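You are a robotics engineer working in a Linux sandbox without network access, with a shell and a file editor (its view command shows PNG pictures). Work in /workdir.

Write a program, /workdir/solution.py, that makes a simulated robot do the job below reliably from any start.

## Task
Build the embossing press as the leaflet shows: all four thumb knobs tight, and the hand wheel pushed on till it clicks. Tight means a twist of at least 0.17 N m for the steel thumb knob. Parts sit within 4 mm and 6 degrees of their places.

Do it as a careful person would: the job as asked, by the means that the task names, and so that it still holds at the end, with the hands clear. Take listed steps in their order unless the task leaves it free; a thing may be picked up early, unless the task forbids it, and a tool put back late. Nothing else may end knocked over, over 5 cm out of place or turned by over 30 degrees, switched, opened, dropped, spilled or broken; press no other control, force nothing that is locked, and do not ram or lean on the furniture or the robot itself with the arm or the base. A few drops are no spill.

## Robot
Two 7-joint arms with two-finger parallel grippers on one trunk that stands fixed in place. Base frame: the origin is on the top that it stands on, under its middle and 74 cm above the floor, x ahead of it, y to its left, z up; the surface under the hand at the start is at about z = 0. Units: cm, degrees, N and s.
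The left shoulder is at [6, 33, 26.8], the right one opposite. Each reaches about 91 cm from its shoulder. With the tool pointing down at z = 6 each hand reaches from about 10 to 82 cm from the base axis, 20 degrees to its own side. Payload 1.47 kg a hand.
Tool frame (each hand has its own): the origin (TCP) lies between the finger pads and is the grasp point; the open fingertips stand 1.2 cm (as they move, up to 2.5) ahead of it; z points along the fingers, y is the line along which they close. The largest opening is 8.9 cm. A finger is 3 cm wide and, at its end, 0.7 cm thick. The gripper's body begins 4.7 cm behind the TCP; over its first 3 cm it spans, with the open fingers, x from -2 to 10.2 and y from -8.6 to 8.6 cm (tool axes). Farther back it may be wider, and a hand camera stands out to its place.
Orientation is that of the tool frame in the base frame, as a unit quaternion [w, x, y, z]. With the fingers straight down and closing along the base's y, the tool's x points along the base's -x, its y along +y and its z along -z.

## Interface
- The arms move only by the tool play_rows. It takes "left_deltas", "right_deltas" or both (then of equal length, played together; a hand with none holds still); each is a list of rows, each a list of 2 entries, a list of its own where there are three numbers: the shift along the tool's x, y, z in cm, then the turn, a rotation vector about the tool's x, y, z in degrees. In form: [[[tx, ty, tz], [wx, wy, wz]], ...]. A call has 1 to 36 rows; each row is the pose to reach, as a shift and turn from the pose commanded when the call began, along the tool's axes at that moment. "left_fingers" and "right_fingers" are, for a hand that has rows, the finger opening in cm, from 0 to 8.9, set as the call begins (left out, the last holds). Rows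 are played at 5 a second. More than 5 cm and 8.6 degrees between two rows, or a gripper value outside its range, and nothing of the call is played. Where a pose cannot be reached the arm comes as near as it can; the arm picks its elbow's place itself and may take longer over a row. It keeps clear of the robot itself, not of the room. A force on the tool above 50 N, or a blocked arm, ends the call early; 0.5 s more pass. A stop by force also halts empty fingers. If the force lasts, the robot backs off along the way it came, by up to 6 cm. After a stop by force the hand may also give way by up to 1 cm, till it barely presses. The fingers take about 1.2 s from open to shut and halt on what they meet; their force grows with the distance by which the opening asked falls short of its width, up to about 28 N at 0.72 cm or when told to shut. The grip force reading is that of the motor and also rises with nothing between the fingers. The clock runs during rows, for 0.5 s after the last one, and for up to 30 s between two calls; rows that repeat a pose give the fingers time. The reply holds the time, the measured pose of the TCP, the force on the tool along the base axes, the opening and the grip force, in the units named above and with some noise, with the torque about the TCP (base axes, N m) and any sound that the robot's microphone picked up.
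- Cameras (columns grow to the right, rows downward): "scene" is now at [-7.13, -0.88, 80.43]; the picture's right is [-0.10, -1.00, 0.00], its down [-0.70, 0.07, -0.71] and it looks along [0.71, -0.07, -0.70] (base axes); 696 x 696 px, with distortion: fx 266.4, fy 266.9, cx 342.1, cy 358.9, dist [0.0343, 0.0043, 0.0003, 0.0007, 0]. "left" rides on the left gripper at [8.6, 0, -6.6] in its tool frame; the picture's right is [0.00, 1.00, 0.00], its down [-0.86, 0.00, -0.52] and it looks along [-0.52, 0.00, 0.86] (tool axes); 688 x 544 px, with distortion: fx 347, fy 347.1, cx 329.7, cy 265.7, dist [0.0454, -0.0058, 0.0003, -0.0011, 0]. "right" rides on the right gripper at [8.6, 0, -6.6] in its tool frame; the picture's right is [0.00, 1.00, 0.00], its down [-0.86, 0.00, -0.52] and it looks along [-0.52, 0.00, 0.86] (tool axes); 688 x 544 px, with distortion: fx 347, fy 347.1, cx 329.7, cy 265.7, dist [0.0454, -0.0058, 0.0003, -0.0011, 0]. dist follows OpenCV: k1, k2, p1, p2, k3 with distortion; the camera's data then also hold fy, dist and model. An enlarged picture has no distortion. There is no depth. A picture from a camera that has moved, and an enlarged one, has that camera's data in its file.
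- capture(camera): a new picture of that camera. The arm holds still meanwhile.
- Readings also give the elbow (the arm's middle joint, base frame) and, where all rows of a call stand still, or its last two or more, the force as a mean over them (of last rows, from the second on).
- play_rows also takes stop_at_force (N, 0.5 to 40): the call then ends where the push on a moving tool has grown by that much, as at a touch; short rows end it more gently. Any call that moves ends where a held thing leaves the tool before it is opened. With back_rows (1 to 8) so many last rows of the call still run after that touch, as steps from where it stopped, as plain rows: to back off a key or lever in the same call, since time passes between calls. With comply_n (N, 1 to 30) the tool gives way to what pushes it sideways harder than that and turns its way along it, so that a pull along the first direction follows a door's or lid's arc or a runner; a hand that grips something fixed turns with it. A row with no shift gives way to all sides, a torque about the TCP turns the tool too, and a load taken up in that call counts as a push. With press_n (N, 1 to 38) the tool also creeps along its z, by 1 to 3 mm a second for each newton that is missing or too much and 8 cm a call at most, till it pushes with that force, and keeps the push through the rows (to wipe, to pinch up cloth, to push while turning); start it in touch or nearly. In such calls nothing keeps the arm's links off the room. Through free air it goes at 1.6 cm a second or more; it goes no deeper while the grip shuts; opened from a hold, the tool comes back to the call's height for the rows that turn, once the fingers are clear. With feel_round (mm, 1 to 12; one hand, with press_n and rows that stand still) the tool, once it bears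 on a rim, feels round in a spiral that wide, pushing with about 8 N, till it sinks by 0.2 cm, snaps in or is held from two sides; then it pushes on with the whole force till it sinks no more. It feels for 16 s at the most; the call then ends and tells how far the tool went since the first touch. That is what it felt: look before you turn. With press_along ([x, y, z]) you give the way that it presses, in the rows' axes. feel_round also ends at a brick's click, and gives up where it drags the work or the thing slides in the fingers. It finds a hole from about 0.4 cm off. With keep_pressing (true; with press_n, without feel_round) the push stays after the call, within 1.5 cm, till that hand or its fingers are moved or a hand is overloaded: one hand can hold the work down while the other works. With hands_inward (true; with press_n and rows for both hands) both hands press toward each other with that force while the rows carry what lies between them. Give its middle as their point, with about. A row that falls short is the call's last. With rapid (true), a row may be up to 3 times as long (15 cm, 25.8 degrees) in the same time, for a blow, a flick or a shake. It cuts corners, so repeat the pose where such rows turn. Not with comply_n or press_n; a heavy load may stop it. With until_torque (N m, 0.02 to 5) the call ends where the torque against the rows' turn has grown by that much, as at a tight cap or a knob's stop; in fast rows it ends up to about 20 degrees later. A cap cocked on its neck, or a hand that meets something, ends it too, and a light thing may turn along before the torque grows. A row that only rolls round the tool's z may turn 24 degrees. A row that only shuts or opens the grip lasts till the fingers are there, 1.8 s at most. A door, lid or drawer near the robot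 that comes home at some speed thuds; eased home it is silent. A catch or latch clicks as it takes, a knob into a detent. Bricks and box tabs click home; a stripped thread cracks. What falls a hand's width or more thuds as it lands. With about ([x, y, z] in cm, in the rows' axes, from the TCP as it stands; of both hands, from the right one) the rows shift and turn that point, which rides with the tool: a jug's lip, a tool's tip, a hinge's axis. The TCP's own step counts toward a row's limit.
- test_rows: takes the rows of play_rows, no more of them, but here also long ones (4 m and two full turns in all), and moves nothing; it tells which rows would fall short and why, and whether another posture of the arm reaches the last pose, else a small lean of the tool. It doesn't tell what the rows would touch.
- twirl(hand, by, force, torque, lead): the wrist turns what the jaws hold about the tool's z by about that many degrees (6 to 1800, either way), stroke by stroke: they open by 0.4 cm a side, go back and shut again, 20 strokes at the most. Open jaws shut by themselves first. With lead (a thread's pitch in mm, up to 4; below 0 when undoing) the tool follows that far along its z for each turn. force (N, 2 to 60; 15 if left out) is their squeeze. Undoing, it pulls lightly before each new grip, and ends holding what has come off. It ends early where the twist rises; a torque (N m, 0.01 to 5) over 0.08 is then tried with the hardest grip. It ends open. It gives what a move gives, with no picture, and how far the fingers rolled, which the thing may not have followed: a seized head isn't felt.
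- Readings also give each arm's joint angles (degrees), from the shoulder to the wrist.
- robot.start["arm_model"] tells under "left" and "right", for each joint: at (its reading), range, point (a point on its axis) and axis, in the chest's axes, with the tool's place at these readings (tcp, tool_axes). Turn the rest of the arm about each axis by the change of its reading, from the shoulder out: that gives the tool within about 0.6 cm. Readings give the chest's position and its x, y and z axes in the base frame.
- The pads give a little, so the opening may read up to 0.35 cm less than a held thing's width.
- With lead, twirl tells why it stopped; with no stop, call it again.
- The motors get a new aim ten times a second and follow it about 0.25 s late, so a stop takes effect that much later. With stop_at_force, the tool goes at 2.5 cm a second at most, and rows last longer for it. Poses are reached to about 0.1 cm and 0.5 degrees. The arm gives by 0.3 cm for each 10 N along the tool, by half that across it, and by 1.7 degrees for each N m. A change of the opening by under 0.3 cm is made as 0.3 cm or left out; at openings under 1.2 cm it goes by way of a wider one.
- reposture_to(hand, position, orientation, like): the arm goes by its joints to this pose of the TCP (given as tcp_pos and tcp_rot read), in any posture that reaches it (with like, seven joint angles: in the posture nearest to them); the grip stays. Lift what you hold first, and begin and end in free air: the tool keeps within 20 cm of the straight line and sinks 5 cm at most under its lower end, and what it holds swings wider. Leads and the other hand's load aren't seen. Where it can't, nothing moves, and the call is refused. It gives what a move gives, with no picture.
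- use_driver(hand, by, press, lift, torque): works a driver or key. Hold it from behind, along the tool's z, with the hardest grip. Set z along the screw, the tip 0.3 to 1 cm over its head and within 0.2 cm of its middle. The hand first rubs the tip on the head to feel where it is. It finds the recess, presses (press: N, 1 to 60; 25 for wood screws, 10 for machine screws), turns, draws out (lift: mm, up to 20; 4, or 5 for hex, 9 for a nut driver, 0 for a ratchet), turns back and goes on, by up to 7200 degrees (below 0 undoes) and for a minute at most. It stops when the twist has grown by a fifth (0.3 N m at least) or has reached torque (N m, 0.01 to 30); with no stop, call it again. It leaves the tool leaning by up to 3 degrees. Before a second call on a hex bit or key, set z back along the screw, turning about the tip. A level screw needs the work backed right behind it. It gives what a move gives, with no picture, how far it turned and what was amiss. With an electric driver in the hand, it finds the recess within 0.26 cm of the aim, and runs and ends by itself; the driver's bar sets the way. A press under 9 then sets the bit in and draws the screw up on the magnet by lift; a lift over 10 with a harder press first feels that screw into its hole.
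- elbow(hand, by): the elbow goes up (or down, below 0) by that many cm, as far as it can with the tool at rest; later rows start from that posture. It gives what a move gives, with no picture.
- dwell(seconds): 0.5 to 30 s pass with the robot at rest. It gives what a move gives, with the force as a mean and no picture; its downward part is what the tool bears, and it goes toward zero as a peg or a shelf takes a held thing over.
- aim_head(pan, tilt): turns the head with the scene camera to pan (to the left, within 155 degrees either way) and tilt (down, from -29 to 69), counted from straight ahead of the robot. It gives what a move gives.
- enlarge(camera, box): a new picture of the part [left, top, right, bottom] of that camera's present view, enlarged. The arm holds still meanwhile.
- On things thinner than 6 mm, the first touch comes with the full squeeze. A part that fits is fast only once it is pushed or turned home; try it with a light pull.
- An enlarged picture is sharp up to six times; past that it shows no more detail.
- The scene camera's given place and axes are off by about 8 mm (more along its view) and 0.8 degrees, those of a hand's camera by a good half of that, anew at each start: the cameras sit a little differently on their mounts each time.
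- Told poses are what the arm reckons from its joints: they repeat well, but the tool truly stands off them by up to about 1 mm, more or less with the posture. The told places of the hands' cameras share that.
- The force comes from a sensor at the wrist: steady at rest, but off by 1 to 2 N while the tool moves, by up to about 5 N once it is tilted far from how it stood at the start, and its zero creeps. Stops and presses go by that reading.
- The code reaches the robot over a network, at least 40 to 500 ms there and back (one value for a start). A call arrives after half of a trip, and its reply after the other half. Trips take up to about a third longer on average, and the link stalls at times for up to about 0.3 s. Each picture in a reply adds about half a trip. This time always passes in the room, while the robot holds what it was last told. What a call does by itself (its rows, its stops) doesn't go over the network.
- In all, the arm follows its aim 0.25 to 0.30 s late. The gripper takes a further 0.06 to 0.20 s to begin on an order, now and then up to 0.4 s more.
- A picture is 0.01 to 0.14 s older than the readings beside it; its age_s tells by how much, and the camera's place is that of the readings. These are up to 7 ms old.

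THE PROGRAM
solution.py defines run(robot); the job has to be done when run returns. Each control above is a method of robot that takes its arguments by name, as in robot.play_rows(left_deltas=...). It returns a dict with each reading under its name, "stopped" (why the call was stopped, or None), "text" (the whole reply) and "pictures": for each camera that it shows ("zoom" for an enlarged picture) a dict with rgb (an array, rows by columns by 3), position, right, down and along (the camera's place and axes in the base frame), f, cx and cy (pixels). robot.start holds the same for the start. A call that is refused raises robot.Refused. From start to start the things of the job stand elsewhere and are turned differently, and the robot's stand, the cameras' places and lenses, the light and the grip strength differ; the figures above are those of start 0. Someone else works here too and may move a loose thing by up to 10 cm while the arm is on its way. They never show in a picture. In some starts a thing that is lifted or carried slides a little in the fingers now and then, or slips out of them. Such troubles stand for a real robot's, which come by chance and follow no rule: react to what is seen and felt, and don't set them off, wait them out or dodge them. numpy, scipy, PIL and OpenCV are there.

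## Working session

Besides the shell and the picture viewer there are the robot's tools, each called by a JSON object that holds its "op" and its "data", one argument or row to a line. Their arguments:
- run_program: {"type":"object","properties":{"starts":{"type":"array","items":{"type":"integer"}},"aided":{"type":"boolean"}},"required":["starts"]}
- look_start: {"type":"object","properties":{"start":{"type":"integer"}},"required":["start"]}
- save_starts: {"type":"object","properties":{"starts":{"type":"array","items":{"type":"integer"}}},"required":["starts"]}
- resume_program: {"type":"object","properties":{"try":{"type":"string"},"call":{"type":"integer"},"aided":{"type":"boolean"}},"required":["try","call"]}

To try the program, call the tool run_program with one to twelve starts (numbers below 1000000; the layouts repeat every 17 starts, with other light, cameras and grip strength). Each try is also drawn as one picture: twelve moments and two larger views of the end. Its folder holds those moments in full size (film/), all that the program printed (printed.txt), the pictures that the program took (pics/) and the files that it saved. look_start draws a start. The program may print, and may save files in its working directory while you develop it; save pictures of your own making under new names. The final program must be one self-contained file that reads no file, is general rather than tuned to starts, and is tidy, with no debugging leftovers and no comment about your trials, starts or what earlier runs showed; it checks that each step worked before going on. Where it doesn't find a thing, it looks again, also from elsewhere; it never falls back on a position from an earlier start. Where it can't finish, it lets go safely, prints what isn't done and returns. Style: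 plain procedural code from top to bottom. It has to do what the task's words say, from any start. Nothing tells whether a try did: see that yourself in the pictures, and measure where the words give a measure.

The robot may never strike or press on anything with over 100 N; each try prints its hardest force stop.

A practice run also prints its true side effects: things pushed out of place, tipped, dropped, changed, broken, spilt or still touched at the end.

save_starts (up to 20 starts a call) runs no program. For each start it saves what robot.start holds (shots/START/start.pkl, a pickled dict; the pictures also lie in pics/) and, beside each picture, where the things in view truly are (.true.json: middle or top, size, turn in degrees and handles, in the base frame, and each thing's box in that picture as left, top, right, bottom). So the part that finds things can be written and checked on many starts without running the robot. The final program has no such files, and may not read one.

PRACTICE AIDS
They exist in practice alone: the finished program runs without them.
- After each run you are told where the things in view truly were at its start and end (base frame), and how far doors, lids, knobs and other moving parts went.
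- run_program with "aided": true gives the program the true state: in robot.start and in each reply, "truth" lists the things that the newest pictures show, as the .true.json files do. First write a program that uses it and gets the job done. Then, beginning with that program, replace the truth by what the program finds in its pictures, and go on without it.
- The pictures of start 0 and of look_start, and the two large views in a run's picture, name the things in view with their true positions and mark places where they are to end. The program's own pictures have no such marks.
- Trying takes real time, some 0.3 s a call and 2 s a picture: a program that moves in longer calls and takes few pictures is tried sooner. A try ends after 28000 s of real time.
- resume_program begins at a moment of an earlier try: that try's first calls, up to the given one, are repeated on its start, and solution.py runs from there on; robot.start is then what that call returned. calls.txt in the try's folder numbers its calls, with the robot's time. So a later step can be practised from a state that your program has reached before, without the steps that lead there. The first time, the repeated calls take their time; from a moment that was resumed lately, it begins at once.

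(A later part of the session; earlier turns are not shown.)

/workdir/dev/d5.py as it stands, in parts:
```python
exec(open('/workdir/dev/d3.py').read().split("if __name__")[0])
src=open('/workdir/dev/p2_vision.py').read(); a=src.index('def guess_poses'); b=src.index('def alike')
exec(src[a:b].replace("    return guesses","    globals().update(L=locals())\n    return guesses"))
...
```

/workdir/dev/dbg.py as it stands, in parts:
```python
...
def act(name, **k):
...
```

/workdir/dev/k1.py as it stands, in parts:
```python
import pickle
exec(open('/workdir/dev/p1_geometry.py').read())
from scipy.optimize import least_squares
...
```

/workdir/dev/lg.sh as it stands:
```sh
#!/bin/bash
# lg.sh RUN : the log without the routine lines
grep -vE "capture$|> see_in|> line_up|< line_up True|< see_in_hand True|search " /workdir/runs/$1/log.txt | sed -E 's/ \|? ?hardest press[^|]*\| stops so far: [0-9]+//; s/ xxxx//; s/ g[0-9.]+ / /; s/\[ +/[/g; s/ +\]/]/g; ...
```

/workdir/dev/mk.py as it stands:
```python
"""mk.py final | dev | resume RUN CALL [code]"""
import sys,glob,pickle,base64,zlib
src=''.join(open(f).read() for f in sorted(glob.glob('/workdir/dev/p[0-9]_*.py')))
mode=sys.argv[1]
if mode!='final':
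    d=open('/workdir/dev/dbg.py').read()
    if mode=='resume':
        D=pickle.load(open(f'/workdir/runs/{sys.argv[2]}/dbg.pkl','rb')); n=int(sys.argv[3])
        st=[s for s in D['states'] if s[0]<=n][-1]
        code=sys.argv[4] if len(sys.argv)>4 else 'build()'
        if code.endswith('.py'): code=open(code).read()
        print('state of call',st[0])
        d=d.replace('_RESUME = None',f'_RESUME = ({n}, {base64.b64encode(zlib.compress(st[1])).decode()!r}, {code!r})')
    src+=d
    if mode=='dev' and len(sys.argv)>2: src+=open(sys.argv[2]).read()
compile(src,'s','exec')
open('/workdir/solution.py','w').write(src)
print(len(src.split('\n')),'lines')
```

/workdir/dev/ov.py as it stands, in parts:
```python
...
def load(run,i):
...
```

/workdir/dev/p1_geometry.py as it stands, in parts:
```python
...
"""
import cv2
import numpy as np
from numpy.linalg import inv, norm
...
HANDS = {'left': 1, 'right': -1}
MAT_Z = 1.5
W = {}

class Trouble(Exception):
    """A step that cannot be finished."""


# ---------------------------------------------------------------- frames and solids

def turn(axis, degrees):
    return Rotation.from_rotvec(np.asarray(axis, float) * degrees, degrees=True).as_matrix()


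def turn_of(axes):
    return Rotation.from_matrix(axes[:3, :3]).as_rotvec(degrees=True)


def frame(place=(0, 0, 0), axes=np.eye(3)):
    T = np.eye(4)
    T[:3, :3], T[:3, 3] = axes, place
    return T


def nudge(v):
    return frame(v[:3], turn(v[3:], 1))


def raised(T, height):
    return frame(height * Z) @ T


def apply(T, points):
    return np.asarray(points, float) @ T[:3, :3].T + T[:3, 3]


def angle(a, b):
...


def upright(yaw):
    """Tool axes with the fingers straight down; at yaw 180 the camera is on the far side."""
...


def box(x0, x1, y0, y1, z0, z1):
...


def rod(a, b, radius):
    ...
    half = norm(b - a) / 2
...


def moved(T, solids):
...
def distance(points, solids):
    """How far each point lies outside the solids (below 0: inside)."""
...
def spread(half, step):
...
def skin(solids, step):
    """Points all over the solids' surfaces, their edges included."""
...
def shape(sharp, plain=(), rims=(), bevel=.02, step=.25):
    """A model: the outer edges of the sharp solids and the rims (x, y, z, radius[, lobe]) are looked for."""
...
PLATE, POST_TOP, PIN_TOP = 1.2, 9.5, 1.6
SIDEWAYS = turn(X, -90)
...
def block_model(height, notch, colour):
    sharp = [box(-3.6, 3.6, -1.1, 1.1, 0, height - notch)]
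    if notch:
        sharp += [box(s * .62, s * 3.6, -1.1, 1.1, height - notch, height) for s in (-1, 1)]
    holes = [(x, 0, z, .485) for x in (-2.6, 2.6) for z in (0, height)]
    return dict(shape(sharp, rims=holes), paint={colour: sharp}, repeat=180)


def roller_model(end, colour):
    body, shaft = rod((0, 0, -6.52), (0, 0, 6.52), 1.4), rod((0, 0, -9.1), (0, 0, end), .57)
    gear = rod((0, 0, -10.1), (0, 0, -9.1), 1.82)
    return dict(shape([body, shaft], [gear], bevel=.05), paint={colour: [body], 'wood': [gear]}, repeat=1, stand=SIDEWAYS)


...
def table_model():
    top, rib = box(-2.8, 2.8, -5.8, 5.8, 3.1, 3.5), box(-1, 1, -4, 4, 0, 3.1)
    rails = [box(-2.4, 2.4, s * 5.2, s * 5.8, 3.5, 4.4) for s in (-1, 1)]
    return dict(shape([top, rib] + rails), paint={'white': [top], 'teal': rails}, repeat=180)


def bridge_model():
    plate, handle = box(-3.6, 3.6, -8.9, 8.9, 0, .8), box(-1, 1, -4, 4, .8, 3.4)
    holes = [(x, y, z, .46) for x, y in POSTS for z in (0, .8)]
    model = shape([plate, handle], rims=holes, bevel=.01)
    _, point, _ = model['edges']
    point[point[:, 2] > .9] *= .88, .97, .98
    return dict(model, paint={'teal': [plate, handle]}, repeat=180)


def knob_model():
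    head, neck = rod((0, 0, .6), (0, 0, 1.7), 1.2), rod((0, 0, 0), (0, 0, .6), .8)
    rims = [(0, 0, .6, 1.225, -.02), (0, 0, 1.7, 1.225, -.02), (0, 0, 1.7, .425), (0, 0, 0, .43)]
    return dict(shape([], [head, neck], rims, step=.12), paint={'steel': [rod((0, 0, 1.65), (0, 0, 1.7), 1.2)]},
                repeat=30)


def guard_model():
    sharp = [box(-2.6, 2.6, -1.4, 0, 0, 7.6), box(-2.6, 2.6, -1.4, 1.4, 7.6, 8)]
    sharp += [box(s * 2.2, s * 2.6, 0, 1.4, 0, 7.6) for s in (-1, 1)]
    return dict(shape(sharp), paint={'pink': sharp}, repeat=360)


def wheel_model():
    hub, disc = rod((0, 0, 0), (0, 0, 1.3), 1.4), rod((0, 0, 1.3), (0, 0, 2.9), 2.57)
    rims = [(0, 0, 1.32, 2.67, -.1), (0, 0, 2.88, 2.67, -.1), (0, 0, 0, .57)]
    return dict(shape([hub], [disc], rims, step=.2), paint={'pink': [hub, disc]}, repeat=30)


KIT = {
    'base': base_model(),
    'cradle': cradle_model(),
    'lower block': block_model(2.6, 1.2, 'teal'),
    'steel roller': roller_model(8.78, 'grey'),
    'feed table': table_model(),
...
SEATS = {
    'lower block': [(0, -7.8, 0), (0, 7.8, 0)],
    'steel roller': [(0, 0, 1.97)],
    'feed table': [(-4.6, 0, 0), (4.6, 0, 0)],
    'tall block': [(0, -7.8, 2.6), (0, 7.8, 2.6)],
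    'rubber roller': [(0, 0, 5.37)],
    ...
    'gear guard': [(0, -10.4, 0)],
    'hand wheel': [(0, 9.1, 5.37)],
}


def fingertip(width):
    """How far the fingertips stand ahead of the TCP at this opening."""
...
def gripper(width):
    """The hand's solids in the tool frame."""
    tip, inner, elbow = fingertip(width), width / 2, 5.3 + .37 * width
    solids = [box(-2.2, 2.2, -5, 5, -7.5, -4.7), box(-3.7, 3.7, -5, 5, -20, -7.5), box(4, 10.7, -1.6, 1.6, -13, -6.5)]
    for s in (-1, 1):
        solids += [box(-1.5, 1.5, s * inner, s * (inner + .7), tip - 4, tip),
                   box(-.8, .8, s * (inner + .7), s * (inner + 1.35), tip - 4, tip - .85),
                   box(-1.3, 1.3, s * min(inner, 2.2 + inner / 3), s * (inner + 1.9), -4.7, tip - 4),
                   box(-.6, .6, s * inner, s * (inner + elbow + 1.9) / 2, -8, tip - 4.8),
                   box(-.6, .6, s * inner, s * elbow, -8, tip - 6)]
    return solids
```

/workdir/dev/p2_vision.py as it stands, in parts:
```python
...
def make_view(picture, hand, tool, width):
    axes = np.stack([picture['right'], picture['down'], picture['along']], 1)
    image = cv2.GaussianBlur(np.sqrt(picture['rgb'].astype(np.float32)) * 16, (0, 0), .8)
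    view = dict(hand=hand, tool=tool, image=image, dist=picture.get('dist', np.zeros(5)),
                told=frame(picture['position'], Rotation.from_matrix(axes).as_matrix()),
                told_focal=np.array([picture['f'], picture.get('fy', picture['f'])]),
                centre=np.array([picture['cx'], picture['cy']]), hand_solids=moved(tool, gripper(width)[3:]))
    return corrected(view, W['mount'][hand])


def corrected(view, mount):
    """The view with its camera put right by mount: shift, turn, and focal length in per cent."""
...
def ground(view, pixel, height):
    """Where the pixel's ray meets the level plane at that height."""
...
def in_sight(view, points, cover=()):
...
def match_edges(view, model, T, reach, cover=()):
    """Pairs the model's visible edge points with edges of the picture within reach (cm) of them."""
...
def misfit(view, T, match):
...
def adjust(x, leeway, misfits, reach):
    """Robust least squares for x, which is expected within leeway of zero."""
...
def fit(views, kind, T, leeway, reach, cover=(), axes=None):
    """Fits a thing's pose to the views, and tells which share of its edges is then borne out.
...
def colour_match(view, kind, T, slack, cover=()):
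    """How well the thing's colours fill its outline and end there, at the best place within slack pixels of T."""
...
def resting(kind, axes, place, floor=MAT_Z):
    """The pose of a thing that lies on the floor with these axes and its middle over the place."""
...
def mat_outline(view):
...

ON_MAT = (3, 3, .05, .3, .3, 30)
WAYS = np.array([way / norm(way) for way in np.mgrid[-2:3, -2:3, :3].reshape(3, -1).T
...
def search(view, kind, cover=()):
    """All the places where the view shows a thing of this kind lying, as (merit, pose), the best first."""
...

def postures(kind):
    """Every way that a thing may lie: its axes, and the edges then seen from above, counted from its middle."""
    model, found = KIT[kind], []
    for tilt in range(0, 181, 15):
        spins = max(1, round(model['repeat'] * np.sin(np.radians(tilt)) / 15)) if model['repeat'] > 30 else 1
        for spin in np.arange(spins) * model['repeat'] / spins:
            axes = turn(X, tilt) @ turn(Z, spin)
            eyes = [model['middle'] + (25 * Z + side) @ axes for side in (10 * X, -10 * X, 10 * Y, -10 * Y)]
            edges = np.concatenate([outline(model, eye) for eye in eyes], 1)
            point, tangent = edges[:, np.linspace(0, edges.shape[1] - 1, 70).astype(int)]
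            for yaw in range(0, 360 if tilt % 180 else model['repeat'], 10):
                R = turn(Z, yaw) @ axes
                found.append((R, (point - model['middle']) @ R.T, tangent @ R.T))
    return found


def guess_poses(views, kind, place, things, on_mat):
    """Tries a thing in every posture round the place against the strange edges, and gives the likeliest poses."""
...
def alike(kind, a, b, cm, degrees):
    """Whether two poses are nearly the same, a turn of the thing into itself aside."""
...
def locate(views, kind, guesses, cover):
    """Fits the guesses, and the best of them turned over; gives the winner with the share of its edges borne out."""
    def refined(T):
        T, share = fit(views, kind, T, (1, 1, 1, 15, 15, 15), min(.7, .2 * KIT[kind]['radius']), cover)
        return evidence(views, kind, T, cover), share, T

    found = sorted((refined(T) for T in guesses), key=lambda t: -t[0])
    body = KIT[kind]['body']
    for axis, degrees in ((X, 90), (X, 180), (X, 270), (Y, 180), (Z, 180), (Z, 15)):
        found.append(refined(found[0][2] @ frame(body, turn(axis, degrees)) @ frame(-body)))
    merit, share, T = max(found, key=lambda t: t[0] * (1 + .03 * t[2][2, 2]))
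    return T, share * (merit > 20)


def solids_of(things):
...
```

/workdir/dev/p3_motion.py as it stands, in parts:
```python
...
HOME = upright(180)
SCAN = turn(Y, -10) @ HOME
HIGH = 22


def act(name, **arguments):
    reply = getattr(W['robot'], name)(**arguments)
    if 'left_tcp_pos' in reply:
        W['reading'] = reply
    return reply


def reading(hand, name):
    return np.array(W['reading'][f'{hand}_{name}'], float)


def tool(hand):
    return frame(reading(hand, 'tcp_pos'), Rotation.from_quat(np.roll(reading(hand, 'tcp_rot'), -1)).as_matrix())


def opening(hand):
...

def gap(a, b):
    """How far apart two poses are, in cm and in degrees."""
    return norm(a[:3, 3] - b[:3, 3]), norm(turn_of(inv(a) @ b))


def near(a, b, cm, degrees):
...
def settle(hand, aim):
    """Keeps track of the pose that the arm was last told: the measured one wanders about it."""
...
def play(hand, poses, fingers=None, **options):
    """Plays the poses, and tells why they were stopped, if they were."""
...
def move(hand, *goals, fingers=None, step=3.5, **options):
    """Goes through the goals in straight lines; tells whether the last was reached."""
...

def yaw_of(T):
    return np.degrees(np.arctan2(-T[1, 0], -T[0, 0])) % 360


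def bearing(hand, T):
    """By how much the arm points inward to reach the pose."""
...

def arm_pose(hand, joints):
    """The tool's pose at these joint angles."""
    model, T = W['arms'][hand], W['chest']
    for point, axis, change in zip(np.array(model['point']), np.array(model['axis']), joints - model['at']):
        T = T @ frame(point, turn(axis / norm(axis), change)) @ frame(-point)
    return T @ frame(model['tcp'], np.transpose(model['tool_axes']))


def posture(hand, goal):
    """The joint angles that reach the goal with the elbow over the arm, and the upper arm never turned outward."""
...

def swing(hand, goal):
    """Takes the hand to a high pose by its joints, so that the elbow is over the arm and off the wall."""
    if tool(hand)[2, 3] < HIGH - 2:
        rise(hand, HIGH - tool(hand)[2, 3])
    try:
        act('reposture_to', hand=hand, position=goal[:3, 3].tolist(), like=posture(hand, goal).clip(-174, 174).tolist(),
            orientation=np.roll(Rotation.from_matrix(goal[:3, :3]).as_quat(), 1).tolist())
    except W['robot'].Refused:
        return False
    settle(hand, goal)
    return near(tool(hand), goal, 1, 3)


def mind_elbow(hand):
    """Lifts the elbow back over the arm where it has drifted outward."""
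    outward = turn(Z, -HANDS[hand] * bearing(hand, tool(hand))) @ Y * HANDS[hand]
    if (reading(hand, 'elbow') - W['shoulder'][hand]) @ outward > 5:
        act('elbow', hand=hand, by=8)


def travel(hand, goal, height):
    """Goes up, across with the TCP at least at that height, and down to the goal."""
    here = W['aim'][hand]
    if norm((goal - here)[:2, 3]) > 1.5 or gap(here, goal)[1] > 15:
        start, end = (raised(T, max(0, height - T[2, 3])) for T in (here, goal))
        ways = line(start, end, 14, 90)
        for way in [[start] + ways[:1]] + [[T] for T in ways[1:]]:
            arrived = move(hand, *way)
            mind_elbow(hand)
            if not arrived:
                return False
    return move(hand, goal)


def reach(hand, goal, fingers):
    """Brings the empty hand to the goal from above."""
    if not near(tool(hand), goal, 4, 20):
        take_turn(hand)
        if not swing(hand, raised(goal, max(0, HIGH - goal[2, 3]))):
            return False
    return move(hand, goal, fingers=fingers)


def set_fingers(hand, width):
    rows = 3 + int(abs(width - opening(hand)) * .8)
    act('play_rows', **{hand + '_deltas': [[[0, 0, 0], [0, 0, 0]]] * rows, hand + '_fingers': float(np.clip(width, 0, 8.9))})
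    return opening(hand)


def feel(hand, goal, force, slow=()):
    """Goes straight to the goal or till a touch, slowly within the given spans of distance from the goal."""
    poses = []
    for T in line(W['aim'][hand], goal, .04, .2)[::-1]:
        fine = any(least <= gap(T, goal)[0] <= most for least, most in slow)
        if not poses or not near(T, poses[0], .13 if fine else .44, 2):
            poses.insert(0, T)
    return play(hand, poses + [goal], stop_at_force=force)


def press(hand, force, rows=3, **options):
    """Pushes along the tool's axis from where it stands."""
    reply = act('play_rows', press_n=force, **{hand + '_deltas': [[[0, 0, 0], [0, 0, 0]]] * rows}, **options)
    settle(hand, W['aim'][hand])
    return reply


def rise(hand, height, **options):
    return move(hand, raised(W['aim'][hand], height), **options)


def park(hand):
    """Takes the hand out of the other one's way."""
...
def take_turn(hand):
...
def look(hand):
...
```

```bash
cd /workdir; for r in 015_start22 015_start26 015_start29 015_start30 016_start34 016_start35 016_start36 016_start38 016_start43 016_start46; do echo $r; grep -c "> screw_on" runs/$r/log.txt; grep -n "left the tool" runs/$r/log.txt | cut -c1-150 | head -3; done; grep -h "twirl" runs/015_start17/log.txt | sed -E 's/rel\[.*el\[[^]]*\]//' | cut -c1-330
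```

```text
015_start22
0
126:  #73 t146 l  deltas=7 -> [50.51  7.46 18.95] rel[ 0.1 -0.   0.3] F[ 0.1  0.  -0.1] M[0.   0.01 0.02] w1.23 g0.1 j[ 26  10   4 111  -1  59  31] el
015_start26
0
255:  #140 t230 r  deltas=4 -> [46.12 13.08 11.74] rel[  0.3   0.4 -90.2] F[-0.3 -0.4 -0.2] M[ 0.07 -0.03 -0.01] w4.72 g0.1 j[ 48  33   1  90   0  57 
015_start29
4
015_start30
0
016_start34
0
016_start35
0
016_start36
0
016_start38
0
216:  #120 t254 l  deltas=4 -> [36.81 -6.91 11.68] rel[ -0.   -0.1 -89.8] F[-0.1 -0.1 -0.3] M[ 0.   -0.01 -0.02] w4.72 g0.1 j[ 45  14   7 118  -2  47 
016_start43
0
016_start46
0
83:  #51 t95 r  deltas=7 -> [49.89 -2.15 18.92] rel[-0.  -0.1 -0.1] F[ 0.2 -0.2  0.2] M[0.04 0.03 0.01] w1.28 g0.1 j[ 32  15   4 105  -1  60  36] el[ 
  #317 t703 l twirl by=1440 force=15 torque=0.25 lead=1.25 -> [38.94 -4.56 14.15]  fingers rolled: 920.0 | strokes: 6
  #318 t764 l twirl by=1440 force=15 torque=0.25 lead=1.25 -> [38.86 -4.63 13.77]  fingers rolled: 900.0 | strokes: 6
  #319 t786 l twirl by=1440 force=15 torque=0.25 lead=1.25 -> [38.9  -4.59 13.77]  fingers rolled: 27.0 | strokes: 2 | stopped: the twist at the wrist rose to the torque asked for
  #345 t898 l twirl by=1440 force=15 torque=0.25 lead=1.25 -> [44.1  -4.57 14.1 ]  fingers rolled: 920.0 | strokes: 6
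  #346 t959 l twirl by=1440 force=15 torque=0.25 lead=1.25 -> [44.18 -4.56 13.77]  fingers rolled: 900.0 | strokes: 6
  #347 t983 l twirl by=1440 force=15 torque=0.25 lead=1.25 -> [44.13 -4.56 13.76]  fingers rolled: 54.0 | strokes: 2 | stopped: the twist at the wrist rose to the torque asked for
  #370 t1091 l twirl by=1440 force=15 torque=0.25 lead=1.25 -> [38.86 11.06 14.07]  fingers rolled: 890.0 | strokes: 6
  #371 t1152 l twirl by=1440 force=15 torque=0.25 lead=1.25 -> [38.92 10.98 13.75]  fingers rolled: 900.0 | strokes: 6
  #372 t1175 l twirl by=1440 force=15 torque=0.25 lead=1.25 -> [38.93 10.98 13.67]  fingers rolled: 63.0 | strokes: 3 | stopped: the twist at the wrist rose to the torque asked for
  #396 t1299 l twirl by=1440 force=15 torque=0.25 lead=1.25 -> [44.13 11.04 14.05]  fingers rolled: 880.0 | strokes: 6
  #397 t1361 l twirl by=1440 force=15 torque=0.25 lead=1.25 -> [44.18 11.04 13.68]  fingers rolled: 900.0 | strokes: 6
  #398 t1385 l twirl by=1440 force=15 torque=0.25 lead=1.25 -> [44.12 11.03 13.6 ]  fingers rolled: 85.0 | strokes: 3 | stopped: the twist at the wrist rose to the torque asked for
```

```bash
cd /workdir; dev/lg.sh 016_start35 300 | awk '/> pick thumb/{n++} n==1' | head -16; grep -h -A8 "> pick steel" runs/015_start17/log.txt | tail -1 | cut -c1-250;  dev/lg.sh 015_start17 200 | awk '/> pick steel/{n++} n==1' | grep -B3 "< pick" | head -5; dev/lg.sh 015_start17 200 | grep -B1 "< pick" | grep -o "F\[[^]]*\]\|< pick.*" | paste - - | cut -c1-100; python3 -c "
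import pickle;s=pickle.load(open('/workdir/shots/0/start.pkl','rb'));print(s['arm_model']['left']); print([k for k in s])"
```

```text
> pick thumb knob ((-2.6, -7.8, 8),) STATE 284
 #285 t469 l reposture_to position=[45.53, 8.48, 22.0] like=[31.79, -0.35, 0.0, 118.71, 0.05, 61.63, 46.06] orientation=[0.0, 0.99, 0.12, -0.0] -> [45.49 8.52 21.95] rel[-0.2 0.2 14.2] F[0.1 -0.3 0.3] M[0.04 0.02 -0.01] w8.87 j[41 0 -9 119 0 62 46] el[10. 30. 56.] 
 #286 t471 l fingers=4.02 deltas=5 -> [45.54 8.46 11.07] rel[-0. -0.1 14.1] F[0.1 -0.1 0.4] M[0.02 0.03 -0.01] w4.0 j[40 9 -8 128 2 44 45] el[14. 28. 55.] e[0.01 -0.02 0.02]
 fit [287] thumb knob share 0.90 [45.54 8.44 1.55] r[-0.07 0.07 1.29] moved [0.01 -0.04 0.04] [-0.03 0.05 2.01] err[0.04 -0.06 0.]
 #288 t472 l fingers=4.02 deltas=2 -> [45.57 8.45 9.17] rel[0.1 0.2 16.4] F[0.3 0. 0.9] M[0. 0.05 0.] w4.0 j[40 11 -8 128 2 41 46] el[15. 27. 55.] e[0.03 0.01 0.08]
 #289 t475 l force=5 deltas=11 -> [45.52 8.44 5.1] rel[-0.1 0. 16.3] F[-0.1 0. 1.3] M[0.01 0.04 -0.01] w4.0 j[39 16 -7 129 4 35 46] el[17. 25. 54.] e[-0.02 -0. 0.51] | stopped in row 11 (left hand): FORCE
 #290 t477 l deltas=4 -> [45.54 8.38 13.11] rel[-0.1 -0.1 16.4] F[0. -0.2 0.2] M[0.02 0.02 0.] w4.0 j[39 6 -8 126 1 47 47] el[13. 28. 55.] e[0. -0.06 0.01]
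 #291 t478 l fingers=4.02 deltas=2 -> [45.51 8.48 11.15] rel[0. 0. 16.3] F[0.2 -0.1 0.4] M[0.01 0.04 -0.01] w4.0 j[39 8 -8 128 2 44 47] el[14. 28. 55.] e[-0.03 0.04 0.06]
 fit [292] thumb knob share 0.91 [45.56 8.5 1.59] r[-0.11 0.12 1.46] moved [0.02 0.06 0.04] [-0.04 0.06 0.17] err[0.06 0. 0.04]
 #293 t480 l fingers=4.02 deltas=2 -> [45.57 8.48 9.16] rel[0. 0. 16.3] F[0.2 -0.2 0.4] M[0.03 0.05 0.] w4.0 j[39 11 -7 128 2 41 47] el[15. 27. 55.] e[0.01 -0.03 0.03]
 #294 t483 l force=5 deltas=11 -> [45.59 8.54 5.12] rel[-0.1 0.1 16.3] F[-0.5 0.5 2.5] M[0.02 0.07 -0.02] w4.0 j[38 16 -7 129 3 35 46] el[17. 25. 54.] e[0.03 0.03 0.49] | stopped in row 11 (left hand): FORCE
 #295 t485 l deltas=4 -> [45.61 8.47 13.11] rel[-0.1 -0.1 16.4] F[0. -0.1 0.] M[0.01 0.01 0.] w4.0 j[39 6 -7 126 1 47 47] el[13. 28. 55.] e[0.04 -0.05 -0.01]
 #296 t486 l fingers=4.02 deltas=2 -> [45.49 8.5 11.07] rel[0. 0. 16.3] F[0.2 -0.1 0.5] M[0.02 0.05 -0.01] w4.0 j[38 8 -7 128 1 44 47] el[14. 28. 55.] e[-0.07 -0.01 -0.06]
 fit [297] thumb knob share 0.91 [45.56 8.5 1.61] r[-0.14 0.13 0.91] moved [0. 0. 0.02] [-0.03 0.01 -0.55] err[0.06 0.01 0.06]
 #298 t488 l fingers=4.02 deltas=2 -> [45.59 8.5 9.15] rel[-0.1 -0.1 15.7] F[0.2 -0.3 0.4] M[0.04 0.05 0.] w4.0 j[38 11 -6 128 2 41 46] el[15. 27. 55.] e[0.02 -0.01 0.]
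 #299 t491 l force=5 deltas=11 -> [45.56 8.51 5.11] rel[-0.1 0. 15.7] F[-0.2 0. 1.9] M[-0.03 0.07 -0.02] w4.0 j[38 16 -6 130 3 35 45] el[17. 25. 54.] e[-0.01 -0. 0.46] | stopped in row 11 (left hand): FORCE
  #91 t189 r  force=5 deltas=11 -> [ 44.09 -25.48   5.49] rel[  0.3   0.4 -90.3] F[-0.4  0.   0. ] M[ 0.   -0.07  0.01] w4.56 g0.0 j[  8   4   3 146   0  31 101] el[ 13. -32.  56.] e[ 0.02  0.04 -0.02]
 fit [92] steel roller share 0.90 [44.11 -24.44 3.98] r[0.1 -0. -0.16] moved [0.03 0.07 0.05] [-0.07 0. 0.01] err[0.01 0.1 0.08]
 #93 t192 r deltas=5 fingers=1.9 -> [44.07 -25.48 5.5] rel[0.1 0.3 -90.3] F[-0.2 0.2 0.1] M[-0.07 -0.03 0.01] w2.75 j[8 4 3 146 0 31 101] el[13. -32. 56.] e[-0.01 0.03 -0.]
 #94 t194 r deltas=4 -> [44.05 -25.51 8.52] rel[0.3 0.4 -90.3] F[-0.6 -0.1 -2.5] M[0.01 -0.1 0.] w2.75 j[8 -1 3 145 1 36 101] el[11. -32. 56.] e[-0.03 0. 0.02]
< pick right room 2.02 held [-1. -0. 1.58] r[127.28 -127.28 0.]
--
F[-0.4 0. -0.4]	< pick right room 1.47 held [0. 0. 4.2] r[0. 180. 0.]
F[-0.2 0.2 -0.3]	< pick left room 1.40 held [0. 0. 4.2] r[-0. -180. -0.]
F[-0.6 -0.1 -2.5]	< pick right room 2.02 held [-1. -0. 1.58] r[127.28 -127.28 0.]
F[-0.4 0. -0.9]	< pick left room 4.01 held [0. 0. 4.86] r[-127.28 -127.28 0.]
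F[-0.4 -0.1 -1.2]	< pick right room 4.05 held [0. 0. 4.86] r[-127.28 127.28 -0.]
F[-0.3 0.1 -0.8]	< pick right room 2.29 held [0. -0. 4.4] r[-180. 0. -0.]
F[-0.1 0. -0.7]	< pick left room 6.51 held [0. 0. 4.4] r[180. -0. -0.]
F[-0.3 -0.1 -2.8]	< pick right room 99.00 held [-2. 0. 1.58] r[127.28 -127.28 0.]
F[-0.3 -0.4 -0.5]	< pick right room 1.85 held [0. -0. 2.09] r[127.28 127.28 0.]
F[0.3 0.4 -0.2]	< pick left room 3.09 held [0. -0. 2.09] r[-127.28 127.28 0.]
F[-0.2 0.3 -1.7]	< pick left room 3.45 held [0. 0. 3.9] r[-127.28 127.28 -0.]
F[0.1 0. -0.6]	< pick left room 0.98 held [0. -0. 3.04] r[-178.46 -23.49 0.]
F[0. 0.2 -0.7]	< pick left room 0.97 held [0. 0. 3.04] r[178.46 23.49 -0.]
F[0.2 -0.1 -0.7]	< pick left room 1.04 held [0. 0. 3.04] r[-166.3 68.88 -0.]
F[0.1 0. -1.]	< pick left room 4.71 held [0. 0. 3.04] r[-178.46 23.49 -0.]
F[-0.5 0.1 -1.3]	< pick right room 99.00 held [-0.5 -0. 8.23] r[-127.28 127.28 -0.]
F[-0.1 0. -0.8]	< pick left room 99.00 held [0. 0. 3.07] r[-166.3 68.88 -0.]
{'at': [72.75, -30.59, -50.0, 123.68, -23.49, 78.15, -147.89], 'range': [[-175.0, 175.0], [-116.0, 118.0], [-175.0, 175.0], [-3.0, 181.0], [-175.0, 175.0], [-95.0, 178.0], [-175.0, 175.0]], 'point': [[6.0, 33.0, 0.0], [6.0, 33.0, 0.0], [1.58, 47.24, 25.23], [6.28, 45.66, 26.94], [37.55, 29.68, 26.87], [37.55, 29.68, 26.87], [43.99, 25.64, 17.17]], 'axis': [[0.0, 0.0, -1.0], [0.955, 0.2965, 0.0], [0.1509, -0.486, -0.8608], [0.4184, 0.8204, -0.3899], [-0.829, 0.5203, 0.2052], [0.5316, 0.847, 0.0003], [-0.0003, -0.0002, 1.0]], 'slides': [False, False, False, False, False, False, False], 'tcp': [43.99, 25.64, 2.19], 'tool_axes': [[-1.0, 0.0002, -0.0003], [0.0002, 1.0, 0.0002], [0.0003, 0.0002, -1.0]]}
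['stopped', 'text', 't', 'left_tcp_pos', 'left_tcp_rot', 'left_wrist_force', 'left_ft_torque', 'left_gripper_width', 'left_grip_force', 'left_joint angles', 'left_elbow', 'right_tcp_pos', 'right_tcp_rot', 'right_wrist_force', 'right_ft_torque', 'right_gripper_width', 'right_grip_force', 'right_joint angles', 'right_elbow', 'chest position', 'chest axes', 'head pan, tilt', 'pictures', 'arm_model']
```

```bash
cd /workdir/dev; grep -oh "heard: [a-z ,]*" ../runs/*/log.txt | sort | uniq -c; python3 --version; grep -h "fingers=1.3 " ../runs/015_start17/log.txt | head -2 | grep -o "w[0-9.]* g[0-9.]*"; for r in ../runs/01[56]*; do grep -h "fingers=1.3 " $r/log.txt | head -1 | grep -o "w[0-9.]* g[0-9.]*"; done | tr '\n' ';'; echo; grep -h "left the tool" ../runs/015_start22/log.txt | cut -c150-600; grep -h "round=" ../runs/015_start17/log.txt ../runs/015_start29/log.txt | sed -E 's/rel\[[^]]*\]//; s/M\[.*el\[[^]]*\]//' | cut -c1-330
```

```text
      2 heard: snap
      1 heard: snap 
     39 heard: thud
      2 heard: thud 
      1 heard: thud, thud
Python 3.13.15
w2.21 g24.9
w2.21 g24.1
w2.21 g24.9;w2.21 g23.5;w2.2 g23.1;w2.2 g25.0;w2.2 g24.7;w2.2 g22.3;w2.2 g23.5;w2.2 g24.9;w2.21 g24.6;w2.21 g24.7;
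. 28. 55.] e[2.32 1.67 0.06] | heard: thud | stopped in row 6 (left hand): the held thing left the tool; the commanded pose is now the measured one
  #271 t550 l  n=6 deltas=3 round=2 -> [41.58 11.11 10.78]  F[-0.3  0.   0.5]  e[ 0.09  0.19 -1.86] | the left tool went since the first touch: [0.01, 0.17, -1.84] | stopped in row 3 (left hand): it sank and bears again, or is held from two sides; the commanded pose is now the measured one
  #393 t1231 l  n=6 deltas=3 round=2 -> [44.1  10.98 14.52]  F[1.4 6.  3.8]  e[ 0.    0.09 -0.6 ] | the left tool went since the first touch: [-0.03, -0.02, -0.01]
  #60 t99 r  n=6 deltas=3 round=2 -> [41.4   5.43  7.39]  F[0.2 0.4 0. ]  e[-0.09 -0.   -7.32] | the right tool went since the first touch: [-0.11, -0.04, -7.3] | stopped in row 3 (right hand): it sank and bears again, or is held from two sides; the commanded pose is now the measured one
  #234 t352 r  n=6 deltas=3 round=2 -> [41.59  5.36 10.79]  F[-0.8 -0.5  1.2]  e[ 0.09 -0.11 -3.43] | the right tool went since the first touch: [0.0, -0.09, -3.41] | stopped in row 3 (right hand): it sank and bears again, or is held from two sides; the commanded pose is now the measured one
  #424 t1206 l  n=16 deltas=3 round=3 -> [41.4  25.62  7.76]  F[-0.8  0.8 -0.8]  e[ 0.02 -1.06 -0.28] | the left tool went since the first touch: [-0.03, -1.08, -0.27] | stopped in row 3 (left hand): it sank and bears again, or is held from two sides; the commanded pose is now the measured one
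```

```bash
cd /workdir/dev; mkdir -p old2; cp p*.py dbg.py old2/
python3 - <<'E'
import re
s=open('p1_geometry.py').read()
s=s.replace('import cv2\n','from functools import cache\n\nimport cv2\n')
s=s.replace('''class Trouble(Exception):
    """A step that cannot be finished."""
''','''class Trouble(Exception):
    """The job cannot be finished."""


class Miss(Trouble):
    """An attempt went wrong, and another may be made."""
''')
s=s.replace("paint={colour: sharp}, repeat=180)","paint={colour: sharp}, repeat=180, body=height / 2)")
s=s.replace("""    return dict(shape([body, shaft], [gear], bevel=.05), paint={colour: [body], 'wood': [gear]}, repeat=1, stand=SIDEWAYS)""",
"""    model = shape([body, shaft], [gear], bevel=.05)
    return dict(model, paint={colour: [body], 'wood': [gear]}, repeat=1, body=0, stand=SIDEWAYS)""")
s=s.replace("'teal': rails}, repeat=180)","'teal': rails}, repeat=180, body=3.3)")
s=s.replace("[plate, handle]}, repeat=180)","[plate, handle]}, repeat=180, body=.4)")
s=s.replace("""    return dict(shape([], [head, neck], rims, step=.12), paint={'steel': [rod((0, 0, 1.65), (0, 0, 1.7), 1.2)]},
                repeat=30)""","""    face = rod((0, 0, 1.65), (0, 0, 1.7), 1.2)
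    return dict(shape([], [head, neck], rims, step=.12), paint={'steel': [face]}, repeat=30, body=1.15)""")
s=s.replace("paint={'pink': sharp}, repeat=360)","paint={'pink': sharp}, repeat=360, body=4)")
s=s.replace("[hub, disc]}, repeat=30)","[hub, disc]}, repeat=30, body=2.1)")
s=s.replace("KIT = {\n","# Besides its shape a model has its colours, the turn about its z after which it repeats, and the height of its main body.\nKIT = {\n")
s=s.replace('''    """The hand's solids in the tool frame."""''','''    """The hand's solids in the tool frame: four for its body, wrist and camera, then the fingers."""''')
s=s.replace("""    solids = [box(-2.2, 2.2, -5, 5, -7.5, -4.7), box(-3.7, 3.7, -5, 5, -20, -7.5), box(4, 10.7, -1.6, 1.6, -13, -6.5)]
""","""    solids = [box(-2.2, 2.2, -5, 5, -7.5, -4.7), box(-3.7, 3.7, -5, 5, -15, -7.5), rod(-30 * Z, -15 * Z, 5.3),
              box(4, 10.7, -1.6, 1.6, -13, -6.5)]
""")
s=s.rstrip('\n')+'''


@cache
def hand_skin(width):
    return np.vstack([skin(gripper(width)[:4], 1.2), skin(gripper(width)[4:], .5)])


'''
open('p1_geometry.py','w').write(s)
s=open('p2_vision.py').read()
s=s.replace("gripper(width)[3:]","gripper(width)[4:]")
s=s.replace("body = KIT[kind]['body']\n","body = KIT[kind]['body'] * Z\n")
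s=s.replace("ON_MAT = (3, 3, .05, .3, .3, 30)","ON_MAT = (3, 3, .01, .1, .1, 30)")
s=s.rstrip('\n')+'\n\n\n'
open('p2_vision.py','w').write(s)

s=open('p3_motion.py').read()
s=s.replace('''def act(name, **arguments):
    reply = getattr(W['robot'], name)(**arguments)
    if 'left_tcp_pos' in reply:
        W['reading'] = reply
    return reply
''','''def act(name, **arguments):
    """Works one control and notes the readings and any click."""
    try:
        reply = getattr(W['robot'], name)(**arguments)
    except W['robot'].Refused as reason:
        raise Miss(f'a move was refused: {reason}')
    if 'left_tcp_pos' in reply:
        W['reading'] = reply
    W['clicked'] |= any(line.startswith('heard') and ('snap' in line or 'click' in line)
                        for line in reply['text'].split('\\n'))
    if 'left the tool' in str(reply.get('stopped')):
        raise Miss('the part slipped out of the fingers')
    return reply
''')
s=s.replace('''def gap(a, b):''','''def loaded(hand):
    return reading(hand, 'grip_force') > 5 and opening(hand) > .2


def gap(a, b):''')
s=s.replace('''def yaw_of(T):
    return np.degrees(np.arctan2(-T[1, 0], -T[0, 0])) % 360


''','')
a=s.index('def arm_pose'); b=s.index('def posture')
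s=s[:a]+'''def arm_links(hand, joints):
    """How each link of the arm has moved from the model's posture at these joint angles."""
    model, links = W['arms'][hand], [W['chest']]
    for point, axis, change in zip(np.array(model['point']), np.array(model['axis']), joints - model['at']):
        links.append(links[-1] @ frame(point, turn(axis / norm(axis), change)) @ frame(-point))
    return links


def arm_pose(hand, joints):
    model = W['arms'][hand]
    return arm_links(hand, joints)[-1] @ frame(model['tcp'], np.transpose(model['tool_axes']))


'''+s[b:]
a=s.index('def swing'); b=s.index('def mind_elbow')
s=s[:a]+'''def swing(hand, goal, height=HIGH):
    """Takes the hand to a high pose by its joints, so that the elbow is over the arm and off the wall."""
    if tool(hand)[2, 3] < height - 2 and not rise(hand, height - tool(hand)[2, 3]):
        return False
    try:
        act('reposture_to', hand=hand, position=goal[:3, 3].tolist(), like=posture(hand, goal).clip(-174, 174).tolist(),
            orientation=np.roll(Rotation.from_matrix(goal[:3, :3]).as_quat(), 1).tolist())
    except Miss:
        W['aim'][hand] = tool(hand)
        return False
    settle(hand, goal)
    return near(tool(hand), goal, 1, 3)


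'''+s[b:]
s=s.replace('''        start, end = (raised(T, max(0, height - T[2, 3])) for T in (here, goal))
        ways = line(start, end, 14, 90)''','''        start, end = aloft(here, height), aloft(goal, height)
        ways = line(start, end, 14, 90)''')
s=s.replace('''def swing(hand''','''def aloft(T, height=HIGH):
    return raised(T, max(0, height - T[2, 3]))


def swing(hand''')
a=s.index('def reach('); b=s.index('def set_fingers')
s=s[:a]+'''def reach(hand, goal, fingers):
    """Brings the empty hand to the goal from above."""
    take_turn(hand)
    if not near(tool(hand), goal, 4, 20) and not swing(hand, aloft(goal)):
        return False
    return move(hand, goal, fingers=fingers)


'''+s[b:]
s=s.replace('''    act('play_rows', **{hand + '_deltas': [[[0, 0, 0], [0, 0, 0]]] * rows, hand + '_fingers': float(np.clip(width, 0, 8.9))})
    return opening(hand)
''','''    act('play_rows', **{hand + '_deltas': [STILL] * rows, hand + '_fingers': float(np.clip(width, 0, 8.9))})
''')
s=s.replace("HIGH = 22\n","HIGH = 22\nSTILL = [[0, 0, 0], [0, 0, 0]]\n")
a=s.index('def press('); b=s.index('def rise')
s=s[:a]+'''def press(hand, force, **options):
    """Pushes on from where the tool stands."""
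    act('play_rows', press_n=force, **{hand + '_deltas': [STILL] * 3}, **options)
    settle(hand, W['aim'][hand])


'''+s[b:]
s=s.replace('''    """Goes straight to the goal or till a touch, slowly within the given spans of distance from the goal."""''','''    """Goes straight to the goal, slowly within the given spans of distance from it; tells whether a touch ended it."""''')
s=s.replace("    return play(hand, poses + [goal], stop_at_force=force)","    return bool(play(hand, poses + [goal], stop_at_force=force))")
open('p3_motion.py','w').write(s)
E
cat > p4_scene.py <<'E'
# ---------------------------------------------------------------- the scene

def seat_pose(hand, kind, seat):
    return W['base'][hand] @ frame(seat, SIDEWAYS if kind == 'hand wheel' else KIT[kind]['stand'])


def free_seats(kind):
    return [seat for seat in SEATS[kind] if not any((p['kind'], p['seat']) == (kind, seat) for p in W['parts'])]


def middle_of(kind, T):
    return apply(T, KIT[kind]['middle'])


def things(hand, but=None):
    """Kinds and poses of the base and of all the parts whose place is known, but one."""
    return [('base', W['base'][hand])] + [
        (p['kind'], p['pose'] if p['seat'] is None else seat_pose(hand, p['kind'], p['seat']))
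        for p in W['parts'] if p is not but and not p['lost']]


def obstacles(hand, but=None):
    return solids_of(things(hand, but))


def overlap(kind, T, solids):
    return (distance(apply(T, KIT[kind]['skin']), solids) < .15).mean()


def find_base():
    """Unfolds both arms and looks for the press's base."""
    for y in (26, 14, 36):
        found = []
        for hand, side in HANDS.items():
            swing(hand, frame((51, y * side, 34), SCAN))
            set_fingers(hand, 8.9)
            found += search(look(hand), 'base')[:1]
        merit, T = max(found, key=lambda t: t[0], default=(0, None))
        if merit > .3:
            T = frame((*T[:2, 3], MAT_Z + PLATE), turn(Z, turn_of(T)[2]))
            W.update(base={hand: T for hand in HANDS}, middle=T[1, 3])
            return
    raise Trouble('the base of the press was not found')


def calibrate(hand):
    """Measures the base from all round, and with it how the camera truly sits on the hand."""
    take_turn(hand)
    base, views = W['base'][hand], []
    for yaw, lean, height in ((180, -20 * HANDS[hand] * X, 20), (90, 0 * X, 18), (180, 16 * Y, 18), (270, 0 * X, 18),
                              (180, -18 * Y, 20), (180, 10 * HANDS[hand] * X, 26)):
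        if swing(hand, frame(base[:3, 3] + height * turn(lean, 1)[:, 2], turn(lean, 1) @ upright(yaw))):
            views.append(look(hand))
    leeway = [.5, .5, .5, .6, .6, .6, .3] + [2, 2, .01, .001, .001, 5] + [.04] * 3 * len(views)
    x = np.zeros(len(leeway))

    def guess(x):
        return [corrected(dict(view, told=frame(slip) @ view['told']), x[:7])
                for view, slip in zip(views, x[13:].reshape(-1, 3))], base @ nudge(x[7:13])

    def misfits(x):
        cameras, T = guess(x)
        return np.concatenate([misfit(camera, T, match) for camera, match in zip(cameras, matches)])

    matches = []
    for view in views:
        start = colour_match(view, 'base', base, 45)[1]
        T, _ = max((fit([view], 'base', frame((dx, dy, 0)) @ start, (1, 1, 1, .5, .5, 2), .7)
                    for dx in (-.8, 0, .8) for dy in (-.8, 0, .8)), key=lambda t: t[1])
        matches.append(match_edges(view, KIT['base'], T, .12))
    for reach in (2, 1, .5):
        x = adjust(x, leeway, misfits, reach)
    for reach in (.35, .25, .17, .12, .1, .08):
        cameras, T = guess(x)
        matches = [match_edges(camera, KIT['base'], T, reach) for camera in cameras]
        x = adjust(x, leeway, misfits, reach)
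    if (abs(misfits(x)) < .06).sum() < .4 * sum(match['count'] for match in matches):
        raise Trouble('the base of the press could not be measured')
    W['mount'][hand], W['base'][hand] = x[:7], guess(x)[1]


def take_stock(views):
    """Notes the parts that the views show lying on the mat; tells how many of each kind are missing."""
    W['parts'], missing = [], {kind: len(seats) for kind, seats in SEATS.items()}
    found = [(merit, kind, T) for view in views for kind in SEATS for merit, T in search(view, kind, obstacles('left'))]
    for merit, kind, T in sorted(found, key=lambda t: -t[0]):
        if merit > .2 and missing[kind] and overlap(kind, T, obstacles('left')) < .3:
            W['parts'].append(dict(kind=kind, pose=T, seat=None, lost=False))
            missing[kind] -= 1
    return missing


def fence_in(views):
    """Measures the mat's board, and notes what else the arms keep off: the table, the leaflet and the wall."""
    corners = np.array([ground(view, pixel, MAT_Z) for view in views for pixel in mat_outline(view)[:, 0]])
    (x0, y0, _), (x1, y1, _) = corners.min(0) - .5, corners.max(0) + .5
    leaflet = moved(frame((x0 - 1, W['middle'], 0), turn(Y, -32)), [box(-20, 0, -40, 40, 0, 32)])
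    W['board'] = box(x0, x1, y0, y1, -3, MAT_Z)
    W['fences'] = [box(x0, x1, y0, y1, -3, MAT_Z + .1), box(0, 100, -100, 100, -9, .1),
                   box(-30, 100, y1 + 19, y1 + 40, 0, 100)] + leaflet


def survey():
    """Looks over the mat, from more and more places till every part is found."""
    views = []
    for places in ([('left', 51, 22), ('right', 51, 22)], [('left', 46, 4)], [('left', 45, 31), ('right', 45, 31)]):
        for hand, x, y in places:
            reach(hand, frame((x, W['middle'] + y * HANDS[hand], 32), SCAN), 8.9)
            views.append(look(hand))
        missing = take_stock(views)
        if not any(missing.values()):
            break
    fence_in(views[:2])
    for T in [part['pose'] for part in W['parts'] if 'roller' in part['kind']]:
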